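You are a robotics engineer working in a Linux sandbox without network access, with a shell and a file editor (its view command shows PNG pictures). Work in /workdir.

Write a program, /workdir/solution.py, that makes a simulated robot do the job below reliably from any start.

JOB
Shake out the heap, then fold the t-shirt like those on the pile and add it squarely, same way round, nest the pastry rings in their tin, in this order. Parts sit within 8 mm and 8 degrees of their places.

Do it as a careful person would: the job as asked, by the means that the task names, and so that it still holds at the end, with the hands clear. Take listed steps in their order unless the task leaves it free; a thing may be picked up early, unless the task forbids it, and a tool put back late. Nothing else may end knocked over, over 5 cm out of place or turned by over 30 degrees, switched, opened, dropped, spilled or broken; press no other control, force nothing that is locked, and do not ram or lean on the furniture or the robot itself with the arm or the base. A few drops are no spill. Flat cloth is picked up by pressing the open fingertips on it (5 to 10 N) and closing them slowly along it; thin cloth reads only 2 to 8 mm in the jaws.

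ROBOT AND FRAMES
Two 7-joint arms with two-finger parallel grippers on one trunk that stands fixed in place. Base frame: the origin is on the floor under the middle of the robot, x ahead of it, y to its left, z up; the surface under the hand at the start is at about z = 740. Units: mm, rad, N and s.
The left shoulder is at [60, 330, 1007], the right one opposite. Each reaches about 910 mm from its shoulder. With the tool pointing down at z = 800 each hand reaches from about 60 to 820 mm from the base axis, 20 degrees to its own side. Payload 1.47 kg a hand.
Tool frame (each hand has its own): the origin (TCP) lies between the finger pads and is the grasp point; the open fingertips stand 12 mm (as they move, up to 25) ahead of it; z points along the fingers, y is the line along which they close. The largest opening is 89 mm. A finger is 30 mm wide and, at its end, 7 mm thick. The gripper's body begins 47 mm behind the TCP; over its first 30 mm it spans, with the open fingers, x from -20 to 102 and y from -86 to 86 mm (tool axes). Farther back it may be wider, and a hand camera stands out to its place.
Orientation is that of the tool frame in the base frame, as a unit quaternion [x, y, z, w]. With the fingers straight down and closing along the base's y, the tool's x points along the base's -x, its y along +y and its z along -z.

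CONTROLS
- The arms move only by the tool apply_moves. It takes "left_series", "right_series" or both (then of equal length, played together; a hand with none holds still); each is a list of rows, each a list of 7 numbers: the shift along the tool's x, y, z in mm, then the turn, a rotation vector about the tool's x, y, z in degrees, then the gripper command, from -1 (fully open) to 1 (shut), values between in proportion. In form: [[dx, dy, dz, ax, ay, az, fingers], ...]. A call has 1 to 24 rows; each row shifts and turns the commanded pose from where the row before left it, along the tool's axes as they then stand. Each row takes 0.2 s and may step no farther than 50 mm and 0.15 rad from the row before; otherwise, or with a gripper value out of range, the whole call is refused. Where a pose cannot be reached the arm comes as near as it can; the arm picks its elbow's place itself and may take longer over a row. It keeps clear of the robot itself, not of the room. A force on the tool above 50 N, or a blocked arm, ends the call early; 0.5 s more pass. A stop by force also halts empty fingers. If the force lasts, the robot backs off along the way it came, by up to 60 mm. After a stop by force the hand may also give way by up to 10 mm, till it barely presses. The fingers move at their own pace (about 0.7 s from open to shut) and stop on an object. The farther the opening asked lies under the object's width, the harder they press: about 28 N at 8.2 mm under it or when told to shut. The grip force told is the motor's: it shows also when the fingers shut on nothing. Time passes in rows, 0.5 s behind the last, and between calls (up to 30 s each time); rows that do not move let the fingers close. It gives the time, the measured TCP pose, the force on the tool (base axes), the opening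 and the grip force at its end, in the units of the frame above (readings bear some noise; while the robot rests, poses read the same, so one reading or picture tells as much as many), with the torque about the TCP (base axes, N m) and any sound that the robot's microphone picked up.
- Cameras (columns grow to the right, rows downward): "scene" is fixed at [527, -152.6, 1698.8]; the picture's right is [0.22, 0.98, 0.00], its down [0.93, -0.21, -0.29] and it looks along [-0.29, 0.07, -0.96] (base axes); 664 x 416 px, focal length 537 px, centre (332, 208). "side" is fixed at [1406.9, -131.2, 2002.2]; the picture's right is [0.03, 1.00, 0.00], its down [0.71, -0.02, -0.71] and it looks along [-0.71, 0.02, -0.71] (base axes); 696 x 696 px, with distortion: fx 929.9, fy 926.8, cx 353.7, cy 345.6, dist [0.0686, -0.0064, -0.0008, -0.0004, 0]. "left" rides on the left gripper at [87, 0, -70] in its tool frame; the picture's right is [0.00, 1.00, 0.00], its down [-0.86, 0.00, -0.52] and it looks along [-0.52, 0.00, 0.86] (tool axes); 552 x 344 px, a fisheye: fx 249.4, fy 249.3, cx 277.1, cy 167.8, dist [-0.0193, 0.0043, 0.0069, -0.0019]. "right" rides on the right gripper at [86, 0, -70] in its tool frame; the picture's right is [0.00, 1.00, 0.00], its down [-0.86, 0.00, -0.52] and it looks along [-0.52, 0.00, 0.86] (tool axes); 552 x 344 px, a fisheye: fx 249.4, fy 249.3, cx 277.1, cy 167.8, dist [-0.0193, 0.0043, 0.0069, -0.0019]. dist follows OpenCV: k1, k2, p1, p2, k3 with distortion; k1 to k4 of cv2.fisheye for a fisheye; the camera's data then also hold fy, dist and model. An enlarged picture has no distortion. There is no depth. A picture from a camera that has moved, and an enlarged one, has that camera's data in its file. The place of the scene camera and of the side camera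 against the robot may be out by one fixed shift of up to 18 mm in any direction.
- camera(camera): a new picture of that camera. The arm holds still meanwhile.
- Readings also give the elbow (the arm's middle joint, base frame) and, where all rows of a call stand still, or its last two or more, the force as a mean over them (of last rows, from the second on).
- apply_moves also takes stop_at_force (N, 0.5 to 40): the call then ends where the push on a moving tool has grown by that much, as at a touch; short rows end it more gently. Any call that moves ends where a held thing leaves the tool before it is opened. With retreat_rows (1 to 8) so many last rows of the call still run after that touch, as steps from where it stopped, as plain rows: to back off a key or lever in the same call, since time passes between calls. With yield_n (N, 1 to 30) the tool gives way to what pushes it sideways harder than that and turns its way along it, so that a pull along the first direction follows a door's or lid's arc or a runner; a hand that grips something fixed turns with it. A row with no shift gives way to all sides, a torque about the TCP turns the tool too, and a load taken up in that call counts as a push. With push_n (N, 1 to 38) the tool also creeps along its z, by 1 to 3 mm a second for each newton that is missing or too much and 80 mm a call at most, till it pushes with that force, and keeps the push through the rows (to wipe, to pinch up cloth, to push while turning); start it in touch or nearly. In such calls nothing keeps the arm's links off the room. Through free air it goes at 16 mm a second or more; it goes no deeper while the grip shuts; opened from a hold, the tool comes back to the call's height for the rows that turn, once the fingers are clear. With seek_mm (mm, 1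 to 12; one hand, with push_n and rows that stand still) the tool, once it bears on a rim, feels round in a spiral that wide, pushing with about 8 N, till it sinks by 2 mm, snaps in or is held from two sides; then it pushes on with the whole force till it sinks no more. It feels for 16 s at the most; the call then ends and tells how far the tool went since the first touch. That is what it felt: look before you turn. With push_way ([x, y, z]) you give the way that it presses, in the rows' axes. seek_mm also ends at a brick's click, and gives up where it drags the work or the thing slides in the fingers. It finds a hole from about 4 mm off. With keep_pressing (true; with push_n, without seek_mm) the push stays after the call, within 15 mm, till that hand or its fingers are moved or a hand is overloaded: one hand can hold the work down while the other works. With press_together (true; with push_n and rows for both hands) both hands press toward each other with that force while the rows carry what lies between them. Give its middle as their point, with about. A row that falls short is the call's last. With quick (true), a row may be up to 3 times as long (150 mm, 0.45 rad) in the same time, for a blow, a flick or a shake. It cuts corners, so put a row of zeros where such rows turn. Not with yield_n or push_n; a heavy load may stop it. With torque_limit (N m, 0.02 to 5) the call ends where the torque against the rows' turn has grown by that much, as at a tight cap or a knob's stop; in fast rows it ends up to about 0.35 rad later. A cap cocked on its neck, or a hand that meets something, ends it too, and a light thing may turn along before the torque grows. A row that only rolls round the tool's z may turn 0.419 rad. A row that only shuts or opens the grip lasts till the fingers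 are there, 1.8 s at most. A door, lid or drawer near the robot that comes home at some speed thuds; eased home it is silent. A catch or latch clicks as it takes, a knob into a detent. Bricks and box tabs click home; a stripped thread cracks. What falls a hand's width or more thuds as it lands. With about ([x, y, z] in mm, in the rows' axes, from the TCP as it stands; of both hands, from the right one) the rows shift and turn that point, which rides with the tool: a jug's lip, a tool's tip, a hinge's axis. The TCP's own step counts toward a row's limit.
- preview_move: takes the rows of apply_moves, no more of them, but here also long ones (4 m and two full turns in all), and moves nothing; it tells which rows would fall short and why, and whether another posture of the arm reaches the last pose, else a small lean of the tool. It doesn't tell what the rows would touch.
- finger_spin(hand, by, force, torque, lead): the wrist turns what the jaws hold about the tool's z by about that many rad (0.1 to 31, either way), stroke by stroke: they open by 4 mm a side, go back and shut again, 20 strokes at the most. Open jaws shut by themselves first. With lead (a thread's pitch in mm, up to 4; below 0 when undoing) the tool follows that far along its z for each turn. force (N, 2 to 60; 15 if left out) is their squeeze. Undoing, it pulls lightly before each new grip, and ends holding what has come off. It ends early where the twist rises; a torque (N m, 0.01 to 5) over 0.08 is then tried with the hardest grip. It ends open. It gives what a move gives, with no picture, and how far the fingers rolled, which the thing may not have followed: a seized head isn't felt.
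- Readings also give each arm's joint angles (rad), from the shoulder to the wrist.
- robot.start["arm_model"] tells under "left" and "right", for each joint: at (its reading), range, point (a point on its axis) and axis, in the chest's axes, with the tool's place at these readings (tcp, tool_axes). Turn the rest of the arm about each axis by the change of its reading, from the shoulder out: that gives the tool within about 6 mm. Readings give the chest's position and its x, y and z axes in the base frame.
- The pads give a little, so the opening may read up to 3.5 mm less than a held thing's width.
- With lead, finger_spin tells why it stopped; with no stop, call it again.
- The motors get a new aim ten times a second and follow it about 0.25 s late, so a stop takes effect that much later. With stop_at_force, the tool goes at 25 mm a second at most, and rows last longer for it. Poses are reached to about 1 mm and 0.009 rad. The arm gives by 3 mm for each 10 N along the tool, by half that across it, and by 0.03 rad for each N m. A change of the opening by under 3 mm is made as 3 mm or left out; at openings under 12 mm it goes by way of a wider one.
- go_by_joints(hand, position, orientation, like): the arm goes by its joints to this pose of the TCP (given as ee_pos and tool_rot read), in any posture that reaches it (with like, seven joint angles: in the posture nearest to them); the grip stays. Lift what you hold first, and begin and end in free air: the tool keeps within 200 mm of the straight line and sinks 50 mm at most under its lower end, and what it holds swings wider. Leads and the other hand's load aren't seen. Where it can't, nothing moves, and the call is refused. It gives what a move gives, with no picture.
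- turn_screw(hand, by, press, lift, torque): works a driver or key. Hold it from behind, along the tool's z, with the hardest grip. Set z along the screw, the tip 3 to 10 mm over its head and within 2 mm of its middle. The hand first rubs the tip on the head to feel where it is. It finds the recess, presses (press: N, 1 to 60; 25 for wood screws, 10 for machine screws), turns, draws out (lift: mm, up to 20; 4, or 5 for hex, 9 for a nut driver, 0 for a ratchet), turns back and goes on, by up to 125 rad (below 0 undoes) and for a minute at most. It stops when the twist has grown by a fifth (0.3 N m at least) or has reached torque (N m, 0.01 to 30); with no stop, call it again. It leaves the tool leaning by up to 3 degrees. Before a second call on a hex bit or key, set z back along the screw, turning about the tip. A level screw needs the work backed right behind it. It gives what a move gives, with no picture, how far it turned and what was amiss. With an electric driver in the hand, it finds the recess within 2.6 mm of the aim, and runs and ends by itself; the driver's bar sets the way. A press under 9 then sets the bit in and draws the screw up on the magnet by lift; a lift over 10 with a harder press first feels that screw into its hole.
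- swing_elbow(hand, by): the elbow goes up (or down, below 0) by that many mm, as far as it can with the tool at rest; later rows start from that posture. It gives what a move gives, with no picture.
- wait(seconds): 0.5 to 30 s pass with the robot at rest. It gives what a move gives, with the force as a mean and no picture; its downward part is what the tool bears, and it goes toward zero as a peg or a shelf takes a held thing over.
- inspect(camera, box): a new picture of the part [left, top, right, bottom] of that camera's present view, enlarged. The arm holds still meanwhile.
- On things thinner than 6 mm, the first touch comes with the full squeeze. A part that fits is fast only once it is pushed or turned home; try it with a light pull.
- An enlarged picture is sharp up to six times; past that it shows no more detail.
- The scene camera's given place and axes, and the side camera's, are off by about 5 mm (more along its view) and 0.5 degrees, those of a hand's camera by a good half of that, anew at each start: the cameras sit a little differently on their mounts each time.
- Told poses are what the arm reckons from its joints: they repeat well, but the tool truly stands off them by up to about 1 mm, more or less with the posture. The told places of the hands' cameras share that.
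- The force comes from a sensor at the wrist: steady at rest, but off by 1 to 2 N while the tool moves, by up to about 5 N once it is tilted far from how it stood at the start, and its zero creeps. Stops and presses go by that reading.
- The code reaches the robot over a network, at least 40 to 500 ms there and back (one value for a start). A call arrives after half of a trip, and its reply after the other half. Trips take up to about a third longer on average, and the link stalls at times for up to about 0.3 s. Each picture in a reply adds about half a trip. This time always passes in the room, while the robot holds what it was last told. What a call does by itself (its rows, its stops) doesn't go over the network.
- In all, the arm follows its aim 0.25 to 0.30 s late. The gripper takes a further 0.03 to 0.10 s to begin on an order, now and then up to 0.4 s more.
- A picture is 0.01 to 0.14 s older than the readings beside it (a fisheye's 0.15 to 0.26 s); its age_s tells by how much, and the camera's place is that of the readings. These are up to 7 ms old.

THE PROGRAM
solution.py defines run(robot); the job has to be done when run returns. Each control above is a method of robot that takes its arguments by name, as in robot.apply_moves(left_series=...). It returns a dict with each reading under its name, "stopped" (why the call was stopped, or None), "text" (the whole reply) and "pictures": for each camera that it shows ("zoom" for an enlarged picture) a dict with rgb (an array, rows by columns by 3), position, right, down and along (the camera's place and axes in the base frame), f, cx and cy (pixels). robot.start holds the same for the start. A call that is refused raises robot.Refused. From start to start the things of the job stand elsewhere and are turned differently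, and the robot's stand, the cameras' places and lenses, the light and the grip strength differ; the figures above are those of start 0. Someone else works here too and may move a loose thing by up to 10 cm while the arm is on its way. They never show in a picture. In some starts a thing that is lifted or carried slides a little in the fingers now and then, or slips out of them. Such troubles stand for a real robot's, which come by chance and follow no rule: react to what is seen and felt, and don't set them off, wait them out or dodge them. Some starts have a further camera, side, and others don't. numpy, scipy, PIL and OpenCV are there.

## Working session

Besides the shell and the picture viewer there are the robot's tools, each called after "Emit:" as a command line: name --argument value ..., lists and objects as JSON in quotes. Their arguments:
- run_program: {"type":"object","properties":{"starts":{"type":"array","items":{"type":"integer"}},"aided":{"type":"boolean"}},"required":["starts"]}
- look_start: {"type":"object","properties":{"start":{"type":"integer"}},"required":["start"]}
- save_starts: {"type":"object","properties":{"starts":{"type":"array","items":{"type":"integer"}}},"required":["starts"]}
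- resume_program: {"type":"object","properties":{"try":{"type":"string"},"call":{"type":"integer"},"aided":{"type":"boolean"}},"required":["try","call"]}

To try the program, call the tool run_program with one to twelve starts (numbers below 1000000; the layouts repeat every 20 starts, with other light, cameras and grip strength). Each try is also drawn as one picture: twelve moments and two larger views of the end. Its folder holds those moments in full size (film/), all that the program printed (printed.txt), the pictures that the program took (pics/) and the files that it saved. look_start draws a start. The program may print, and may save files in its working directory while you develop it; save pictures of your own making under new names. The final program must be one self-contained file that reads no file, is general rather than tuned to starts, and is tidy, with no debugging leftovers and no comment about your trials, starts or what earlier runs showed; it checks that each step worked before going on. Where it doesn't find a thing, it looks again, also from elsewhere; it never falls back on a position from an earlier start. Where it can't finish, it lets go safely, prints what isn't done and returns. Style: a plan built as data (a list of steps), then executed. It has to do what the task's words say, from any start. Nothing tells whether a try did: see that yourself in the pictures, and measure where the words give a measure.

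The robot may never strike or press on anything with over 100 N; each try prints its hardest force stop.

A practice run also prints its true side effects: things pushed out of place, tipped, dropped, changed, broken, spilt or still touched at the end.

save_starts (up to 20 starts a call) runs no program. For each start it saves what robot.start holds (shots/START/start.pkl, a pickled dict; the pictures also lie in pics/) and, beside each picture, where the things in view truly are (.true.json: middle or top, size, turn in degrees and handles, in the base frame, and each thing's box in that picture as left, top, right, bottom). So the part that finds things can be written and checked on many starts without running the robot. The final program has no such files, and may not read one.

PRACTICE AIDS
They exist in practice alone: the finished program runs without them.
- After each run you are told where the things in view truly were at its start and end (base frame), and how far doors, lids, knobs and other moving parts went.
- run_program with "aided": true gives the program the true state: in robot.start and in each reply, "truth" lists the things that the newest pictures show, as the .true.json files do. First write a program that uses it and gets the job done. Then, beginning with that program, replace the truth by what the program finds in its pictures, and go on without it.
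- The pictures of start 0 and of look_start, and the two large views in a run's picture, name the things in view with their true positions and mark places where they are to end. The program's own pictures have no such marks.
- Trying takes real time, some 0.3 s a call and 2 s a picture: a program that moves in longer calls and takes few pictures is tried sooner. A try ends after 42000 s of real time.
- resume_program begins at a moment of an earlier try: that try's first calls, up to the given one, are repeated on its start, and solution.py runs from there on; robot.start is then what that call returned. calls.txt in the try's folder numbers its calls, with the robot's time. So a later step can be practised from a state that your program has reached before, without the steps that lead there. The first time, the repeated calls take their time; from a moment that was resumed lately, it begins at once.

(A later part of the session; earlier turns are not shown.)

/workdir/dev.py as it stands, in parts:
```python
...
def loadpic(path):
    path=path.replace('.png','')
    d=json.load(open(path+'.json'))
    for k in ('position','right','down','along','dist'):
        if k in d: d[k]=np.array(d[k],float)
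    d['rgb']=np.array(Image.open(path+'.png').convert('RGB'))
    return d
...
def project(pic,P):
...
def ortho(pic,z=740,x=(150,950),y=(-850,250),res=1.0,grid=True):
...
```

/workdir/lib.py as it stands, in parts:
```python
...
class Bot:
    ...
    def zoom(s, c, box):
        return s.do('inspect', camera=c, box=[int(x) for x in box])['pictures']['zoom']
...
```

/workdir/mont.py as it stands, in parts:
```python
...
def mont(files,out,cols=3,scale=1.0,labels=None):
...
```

View /workdir/viz/a.png

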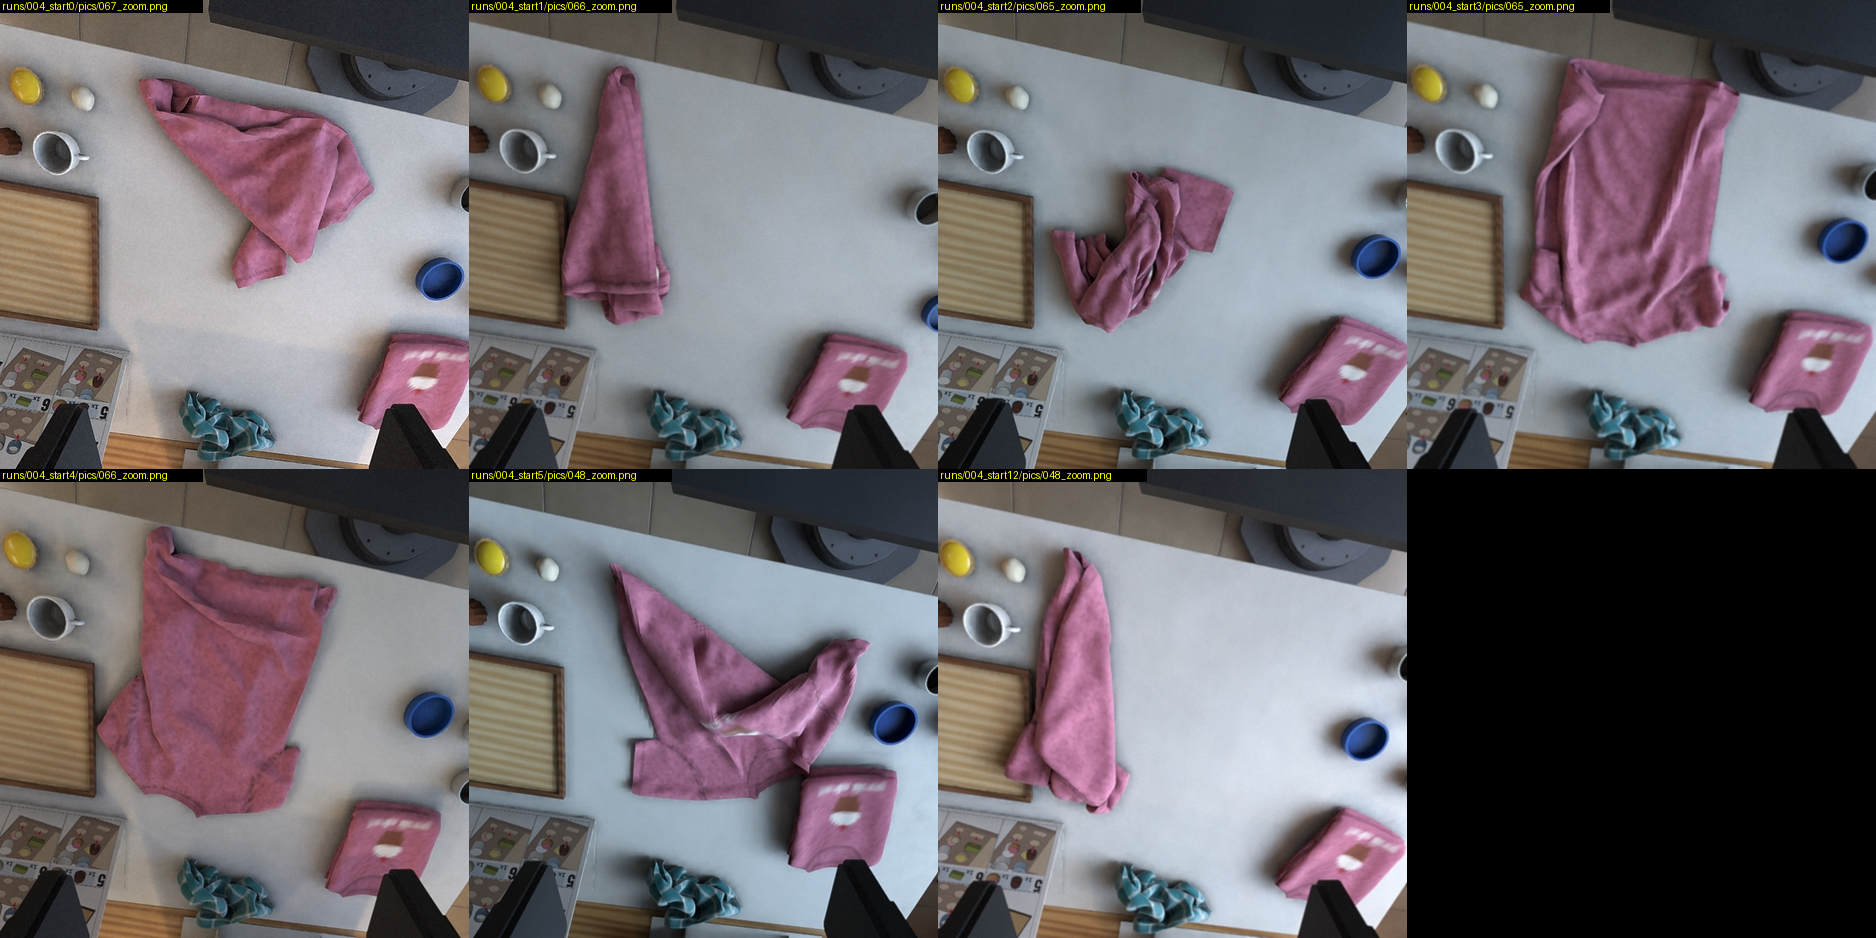

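```bash
cd /workdir; cat >> dev.py <<'E'
import re, glob, ast
def shots(run):
    """list of (pic path, truth corners, neck) for camera calls of a run (log.txt)"""
    L=open(f'/workdir/runs/{run}/log.txt').read().split('\n'); out=[]
    files=[f for f in sorted(glob.glob(f'/workdir/runs/{run}/pics/*.png')) if not f.split('/')[-1].startswith('000')]
    k=0
    for i,l in enumerate(L):
        m=re.match(r'#(\d+) (camera|inspect)',l)
        if m:
            t=re.match(r'\s+truth (\[\[.*\]\]) neck (\[.*?\])',L[i+1]) if i+1<len(L) else None
            if k<len(files): out.append((files[k],np.array(ast.literal_eval(t[1])) if t else None,np.array(ast.literal_eval(t[2])) if t else None,int(m[1])))
            k+=1
    return out
def marked(f,c,n,flip=True,crop=None):
    p=loadpic(f); im=p['rgb'].copy()
    if c is not None:
        uv=project(p,np.vstack([c,n]))
        for (u,v),col in zip(uv,[(0,255,0),(0,255,255),(255,255,0),(255,128,0),(255,255,255)]):
            cv2.circle(im,(int(u),int(v)),3,col,-1)
    if crop: im=im[:,crop[0]:crop[1]]
    if flip and p['down'][2]>0.6: im=im[::-1,::-1]
    return np.ascontiguousarray(im)
E
python3 - <<'E'
from dev import *; from mont import mont
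ims=[];lab=[]
for s in (0,1,3,4):
    sh=[x for x in shots(f'004_start{s}') if 'left' in x[0]]
    for f,c,n,k in sh[3:11]:
        ims.append(marked(f,c,n,crop=(176,376))); lab.append(f'{s} #{k}')
mont(ims,'viz/a.png',8,1.15,lab)
E
grep -A1 -E 'apply_moves' runs/004_start2/log.txt | sed -n 1,32p | cut -c1-110
```

```text
#3 apply_moves 112s real; t=15.6  
    right [486.6, -334.3, 831.9] [-0.2, -0.1, 0.2] open 5.9 10.2 q [-0.08, 0.07, 0.07, 2.38, -0.01, 0.68, 2.79
#4 apply_moves 106s real; t=18.0  
    right [439.4, -229.4, 1250.7] [-0.3, -0.2, -0.2] open 4.9 28.2 q [0.09, -0.43, -0.06, 1.78, 0.41, 1.5, 2.1
--
#6 apply_moves 74s real; t=20.3  
    right [439.5, -229.2, 1250.7] [-0.5, -0.1, 0.0] open 4.9 28.1 q [0.06, -0.43, -0.05, 1.78, 0.42, 1.5, 2.14
--
#9 apply_moves 127s real; t=24.2  
    left [429.4, -247.1, 1029.1] [0.0, -0.1, -0.4] open 0.0 22.8 q [0.89, 0.28, 0.19, 1.87, 1.14, 0.1, 1.87]
--
#11 apply_moves 63s real; t=26.1  
    left [418.0, -181.0, 1367.4] [-0.4, -0.7, -0.5] open 0.0 22.5 q [0.72, 0.06, 0.16, 1.26, 0.33, 0.92, 2.73]
--
#12 apply_moves 80s real; t=29.5  
    left [438.6, -229.9, 1422.4] [-0.2, -0.5, -0.5] open 0.0 22.6 q [0.74, 0.15, 0.22, 1.26, 0.55, 0.5, 2.55]
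--
#14 apply_moves 8s real; t=32.1  
    left [438.8, -229.9, 1422.6] [-0.5, -0.6, -0.4] open 0.0 22.6 q [0.72, 0.15, 0.25, 1.26, 0.53, 0.5, 2.57]
#15 apply_moves 4s real; t=33.3  
    right [342.9, -393.8, 900.4] [-1.5, 0.7, 0.5] open 88.8 0.0 q [0.2, -0.6, -1.06, 2.79, 0.51, 0.98, 1.02]
--
#18 apply_moves 81s real; t=36.9  
    right [371.3, -276.7, 835.8] [-1.1, -0.1, 0.7] open 3.5 28.0 q [0.81, -0.61, -1.19, 2.96, 1.02, 0.44, 0.79
--
#20 apply_moves 79s real; t=39.4  
    left [353.8, -7.9, 1325.2] [0.1, 0.0, -0.5] open 0.0 22.5 q [0.63, -0.56, 0.02, 1.95, 0.57, 0.96, 2.44]
--
#21 apply_moves 95s real; t=42.6  
    left [302.5, -54.9, 1200.9] [0.2, 0.0, -0.4] open 88.8 0.0 q [0.61, -0.6, 0.23, 2.23, 0.56, 0.81, 2.53]
--
#22 apply_moves 83s real; t=45.2  
```

View /workdir/viz/a.png

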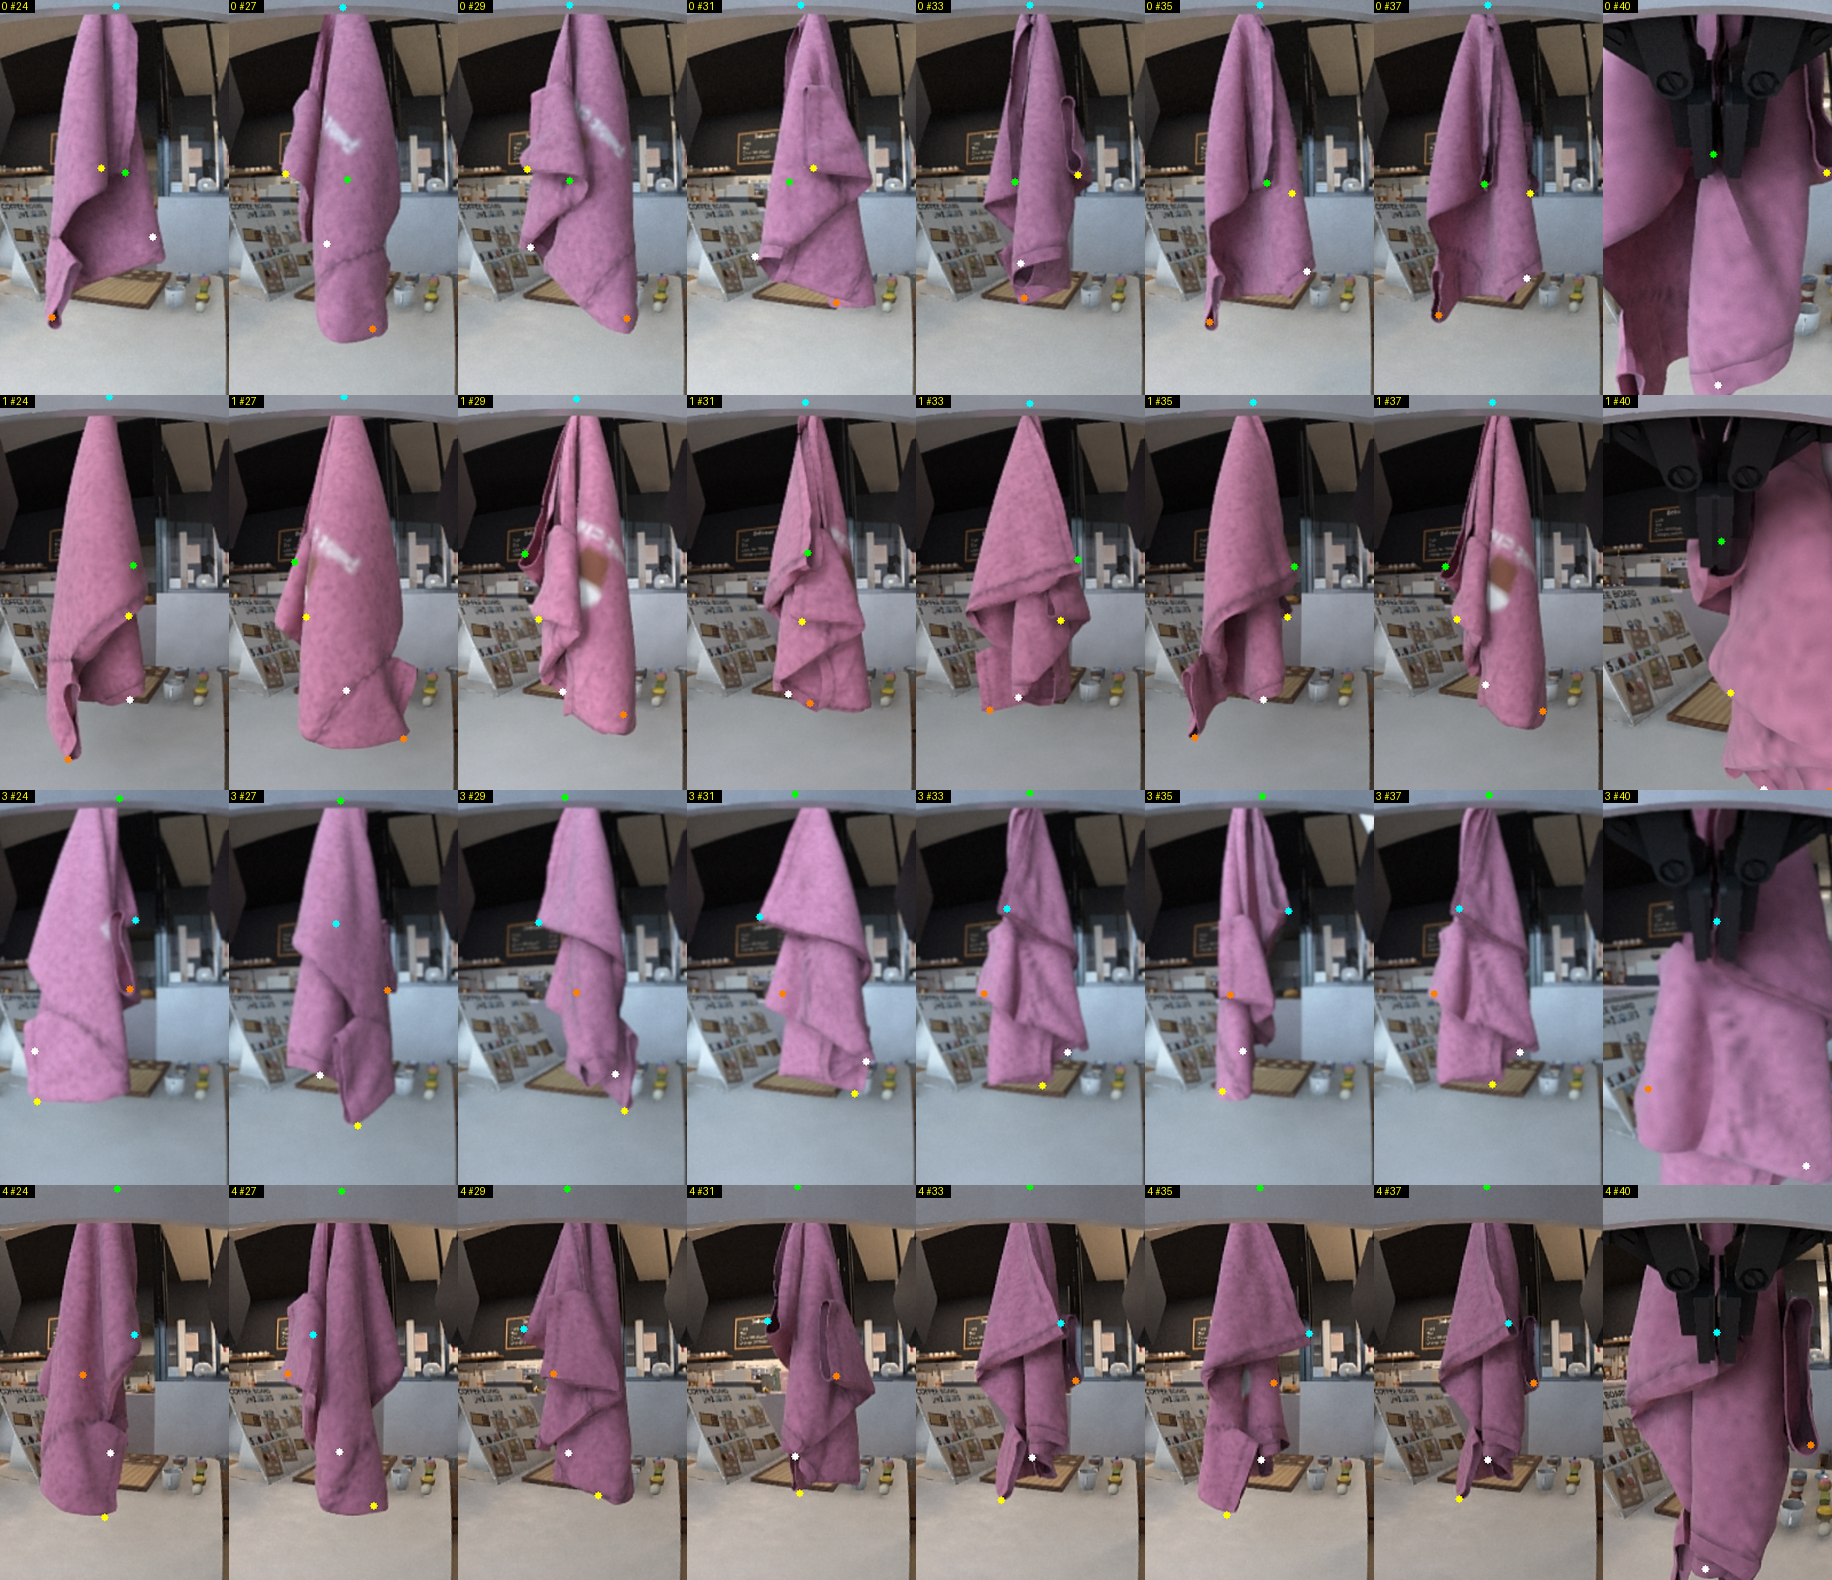

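```bash
cd /workdir; cp solution.py exp004.py
cat > solution.py <<'E'
import time
def run(robot):
    print(time.strftime('%X')); robot.wait(seconds=10); print(time.strftime('%X'))
E
python3 - <<'E'
from dev import *; from mont import mont
ims=[]
for s in (3,4,5):
    p=loadpic(sorted(glob.glob(f'runs/004_start{s}/pics/*zoom.png'))[-1]); ims.append(ortho(p,744,(190,760),(-650,-90),0.85))
mont(ims,'viz/a.png',3)
ims=[];lab=[]
for s in (0,1,2,3,4,5,12):
    sh=shots(f'004_start{s}')
    for f,c,n,k in [sh[1],sh[5]]:
        ims.append(marked(f,c,n,crop=(146,406))); lab.append(f'{s} #{k}')
mont(ims[0::2]+ims[1::2],'viz/b.png',7,1,lab[0::2]+lab[1::2])
E
```

```text
(no output)
```

View /workdir/viz/a.png

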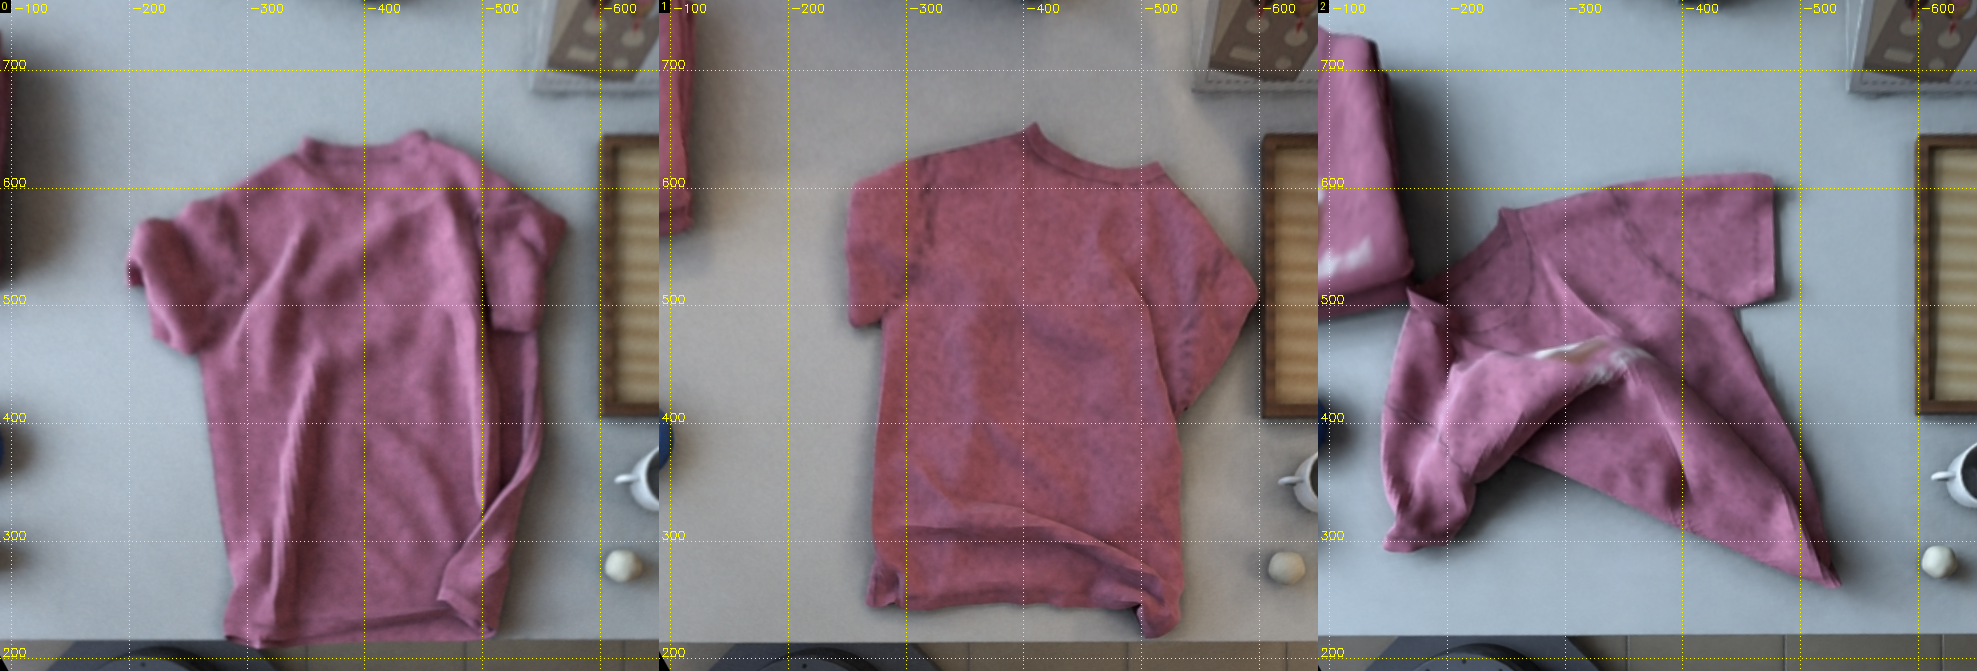

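View /workdir/viz/b.png

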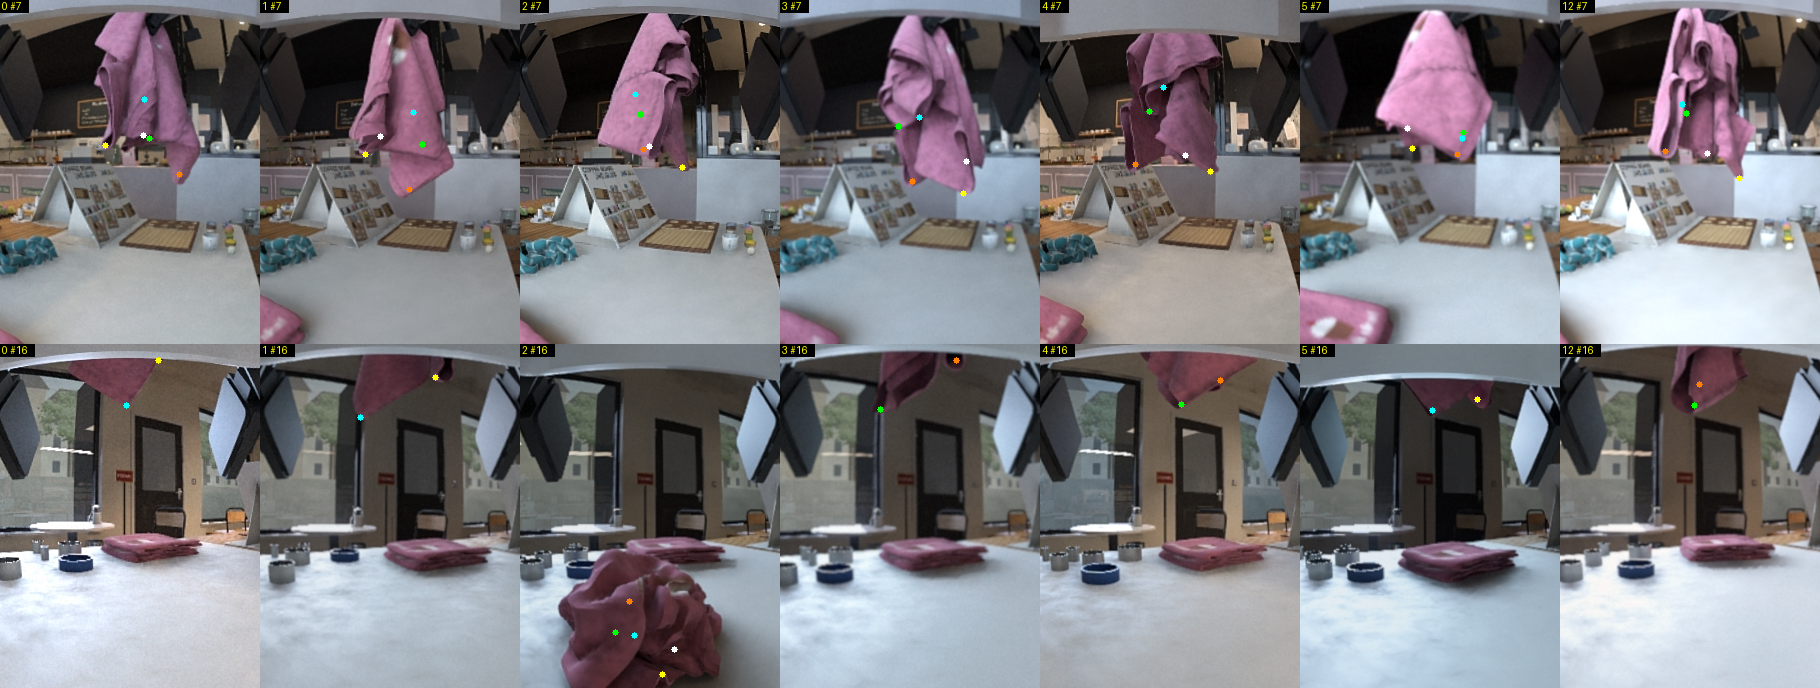

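Emit:
resume_program --try "runs/003_start1" --call 2

```text
start 1: the program ran to its end; ended at 24 s after 1 calls; force stops 0; side effects: none; picture: runs/005_start1/film.png
truly, at the start (base frame, mm): pink t-shirt middle [494.0, -325.0, 775.0], its own corners (two of the hem, then the upper outer ends) [[428.0, -321.0, 741.0], [486.0, -320.0, 741.0], [528.0, -420.0, 741.0], [439.0, -247.0, 746.0]], the middle of its top edge [580.0, -326.0, 750.0], 19% lying open; ring tin middle [489.0, 75.0, 751.0], turned -102.0 degrees; largest pastry ring middle [373.0, 73.0, 756.0], turned -108.0 degrees; large pastry ring middle [325.0, -51.0, 756.0], turned -74.0 degrees; medium pastry ring middle [263.0, 26.0, 756.0], turned -89.0 degrees; small pastry ring middle [404.0, 158.0, 756.0], turned -69.0 degrees; smallest pastry ring middle [326.0, 161.0, 756.0], turned -56.0 degrees; folded pink t-shirt middle [686.0, -41.0, 771.0], turned -92.0 degrees; folded pink t-shirt middle [684.0, -40.0, 750.0], turned -95.0 degrees
truly, at the end (base frame, mm): pink t-shirt middle [494.0, -325.0, 775.0], its own corners (two of the hem, then the upper outer ends) [[428.0, -321.0, 741.0], [486.0, -320.0, 741.0], [528.0, -420.0, 741.0], [439.0, -247.0, 746.0]], the middle of its top edge [580.0, -326.0, 750.0], 19% lying open; ring tin middle [489.0, 75.0, 751.0], turned -102.0 degrees; largest pastry ring middle [373.0, 73.0, 756.0], turned -108.0 degrees; large pastry ring middle [325.0, -51.0, 756.0], turned -74.0 degrees; medium pastry ring middle [263.0, 26.0, 756.0], turned -89.0 degrees; small pastry ring middle [404.0, 158.0, 756.0], turned -69.0 degrees; smallest pastry ring middle [326.0, 161.0, 756.0], turned -56.0 degrees
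20:44:19
20:44:39
```

Emit:
resume_program --try "runs/003_start2" --call 2

```text
start 2: the program ran to its end; ended at 24 s after 1 calls; force stops 0; side effects: none; picture: runs/006_start2/film.png
truly, at the start (base frame, mm): pink t-shirt middle [486.0, -335.0, 775.0], its own corners (two of the hem, then the upper outer ends) [[552.0, -339.0, 741.0], [494.0, -340.0, 741.0], [451.0, -241.0, 741.0], [541.0, -414.0, 746.0]], the middle of its top edge [400.0, -335.0, 750.0], 19% lying open; ring tin middle [403.0, -33.0, 751.0], turned -63.0 degrees; largest pastry ring middle [412.0, 79.0, 756.0], turned -96.0 degrees; large pastry ring middle [302.0, -19.0, 756.0], turned -77.0 degrees; medium pastry ring middle [333.0, 60.0, 756.0], turned -84.0 degrees; small pastry ring middle [428.0, 148.0, 756.0], turned -75.0 degrees; smallest pastry ring middle [284.0, 38.0, 756.0], turned -81.0 degrees; folded pink t-shirt middle [646.0, 10.0, 771.0], turned -101.0 degrees; folded pink t-shirt middle [644.0, 10.0, 750.0], turned -104.0 degrees; espresso cup middle [353.0, -638.0, 764.0], turned 90.0 degrees; white truffle middle [283.0, -615.0, 753.0], turned -90.0 degrees
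truly, at the end (base frame, mm): pink t-shirt middle [486.0, -335.0, 775.0], its own corners (two of the hem, then the upper outer ends) [[552.0, -339.0, 741.0], [494.0, -340.0, 741.0], [451.0, -241.0, 741.0], [541.0, -414.0, 746.0]], the middle of its top edge [400.0, -335.0, 750.0], 19% lying open; ring tin middle [403.0, -33.0, 751.0], turned -63.0 degrees; largest pastry ring middle [412.0, 79.0, 756.0], turned -96.0 degrees; large pastry ring middle [302.0, -19.0, 756.0], turned -77.0 degrees; medium pastry ring middle [333.0, 60.0, 756.0], turned -84.0 degrees; small pastry ring middle [428.0, 148.0, 756.0], turned -75.0 degrees; smallest pastry ring middle [284.0, 38.0, 756.0], turned -81.0 degrees
20:46:24
20:46:46
```

```bash
cd /workdir && cat lib.py && ls runs viz | head -100
```

```text
import time, json
import numpy as np
from scipy.spatial.transform import Rotation as Rot

_L = None
def log(*a, **k):
    global _L
    if _L is None: _L = open('log.txt', 'w')
    print(*a, file=_L, flush=True)
HANDS = ('left', 'right')
OTHER = {'left': 'right', 'right': 'left'}
OPEN, SHUT = -1.0, 1.0
TABLE = 740.

def aim(heading, dip, roll=0.):
    """fingers point along heading, dip below the horizontal; camera on top / outward"""
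    return Rot.from_euler('z', heading, degrees=True) * Rot.from_euler('y', dip, degrees=True) * \
        Rot.from_matrix([[0, 0, 1], [0, -1, 0], [1, 0, 0]]) * Rot.from_euler('z', roll, degrees=True)

def gap(mm):
    return 1 - 2 * mm / 88.7

class Bot:
    def __init__(s, robot):
        s.r = robot; s.last = dict(robot.start); s.n = 0
        s.grip = {h: (OPEN if s.last.get(h + '_opening', 88) > 20 else SHUT) for h in HANDS}
        s.truth = robot.start.get('truth')
    def pos(s, h): return np.array(s.last[h + '_ee_pos'], float)
    def rot(s, h): return Rot.from_quat(s.last[h + '_tool_rot'])
    def do(s, name, **k):
        t = time.time(); s.n += 1
        r = getattr(s.r, name)(**k)
        s.last.update(r)
        if 'truth' in r: s.truth = r['truth']
        L = s.last
        log('#%d %s %.0fs real; t=%s' % (s.n, name, time.time() - t, L['time']), L['stopped'] or '', k.get('camera', ''), flush=True)
        for h in HANDS:
            if h + '_series' in k or k.get('hand') == h:
                log('   ', h, L[h + '_ee_pos'], L[h + '_wrist_force'], 'open', L[h + '_opening'], L[h + '_grasp_force'], 'q', np.round(L[h + '_joint angles'], 2).tolist(), flush=True)
        return r
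    def move(s, *legs, step=48., turn=.14, **opts):
        """legs: dict hand -> (pos|None, rot|None[, grip]); optional 'rows'"""
        hands = [h for h in HANDS if any(h in l for l in legs)]
        cur = {h: (s.pos(h), s.rot(h), s.grip[h]) for h in hands}
        track = {h: [] for h in hands}
        for l in legs:
            goal = {}
            n = l.get('rows', 1)
            for h in hands:
                g = tuple(l.get(h, ())) + (None,) * 3
                goal[h] = (cur[h][0] if g[0] is None else np.array(g[0], float), cur[h][1] if g[1] is None else g[1], cur[h][2] if g[2] is None else g[2])
                n = max(n, np.linalg.norm(goal[h][0] - cur[h][0]) / step, (cur[h][1].inv() * goal[h][1]).magnitude() / turn)
            n = int(np.ceil(n - 1e-6))
            for h in hands:
                (p0, R0, g0), (p1, R1, g1) = cur[h], goal[h]
                rv = (R0.inv() * R1).as_rotvec()
                for i in range(1, n + 1):
                    track[h].append((p0 + (p1 - p0) * i / n, R0 * Rot.from_rotvec(rv * i / n), g0 + (g1 - g0) * i / n if l.get('ease') else g1))
            cur = goal
        lim = 3 if opts.get('quick') else 1
        while track[hands[0]]:
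            k = {}
            for h in hands:
                p, R = s.pos(h), s.rot(h); rows = []
                for p1, R1, g in track[h][:24]:
                    d = R.inv().apply(p1 - p); rv = (R.inv() * R1).as_rotvec()
                    d *= min(1, 49.9 * lim / (np.linalg.norm(d) + 1e-9)); rv *= min(1, .1495 * lim / (np.linalg.norm(rv) + 1e-9))
                    rows.append([float(x) for x in (*d, *np.degrees(rv), g)])
                    p, R = p + R.apply(d), R * Rot.from_rotvec(rv)
                k[h + '_series'] = rows; s.grip[h] = rows[-1][6]; track[h] = track[h][24:]
            s.do('apply_moves', **k, **opts)
            if s.last['stopped']: break
        for h in hands:
            e = np.linalg.norm(s.pos(h) - cur[h][0]); a = np.degrees((s.rot(h).inv() * cur[h][1]).magnitude())
            if e > 5 or a > 3: log('    !! %s off by %.0f mm %.0f deg' % (h, e, a), s.last['text'][:300].replace('\n', ' | '))
        return not s.last['stopped']
    def joints(s, h, p, R, like):
        return s.do('go_by_joints', hand=h, position=[float(x) for x in p], orientation=[float(x) for x in R.as_quat()], like=[float(x) for x in like])
    def cam(s, c):
        r = s.do('camera', camera=c)
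        t = s.shirt()
        if t: log('    truth', t['own_corners'], 'neck', t['neck'], 'open', t['lies_open'], 'c', t['centre'])
        return r['pictures'][c]
    def zoom(s, c, box):
        return s.do('inspect', camera=c, box=[int(x) for x in box])['pictures']['zoom']
    def shirt(s):
        for t in s.truth or []:
            if t['name'] == 'pink t-shirt': return t

def unit(deg): return np.array([np.cos(np.radians(deg)), np.sin(np.radians(deg)), 0.])
UP = np.array([0, 0, 1.])
def RZ(d): return Rot.from_euler('z', d, degrees=True)
def RY(d): return Rot.from_euler('y', d, degrees=True)
def RX(d): return Rot.from_euler('x', d, degrees=True)
FAST = dict(step=120., turn=.36, quick=True)
runs:
002_start0
003_start0
003_start1
003_start10
003_start11
003_start2
003_start3
003_start4
003_start5
003_start6
003_start7
003_start8
003_start9
004_start0
004_start1
004_start12
004_start2
004_start3
004_start4
004_start5
005_start1
006_start2

viz:
a.png
b.png
scene.png
side_a.png
side_b.png
side_c.png
```

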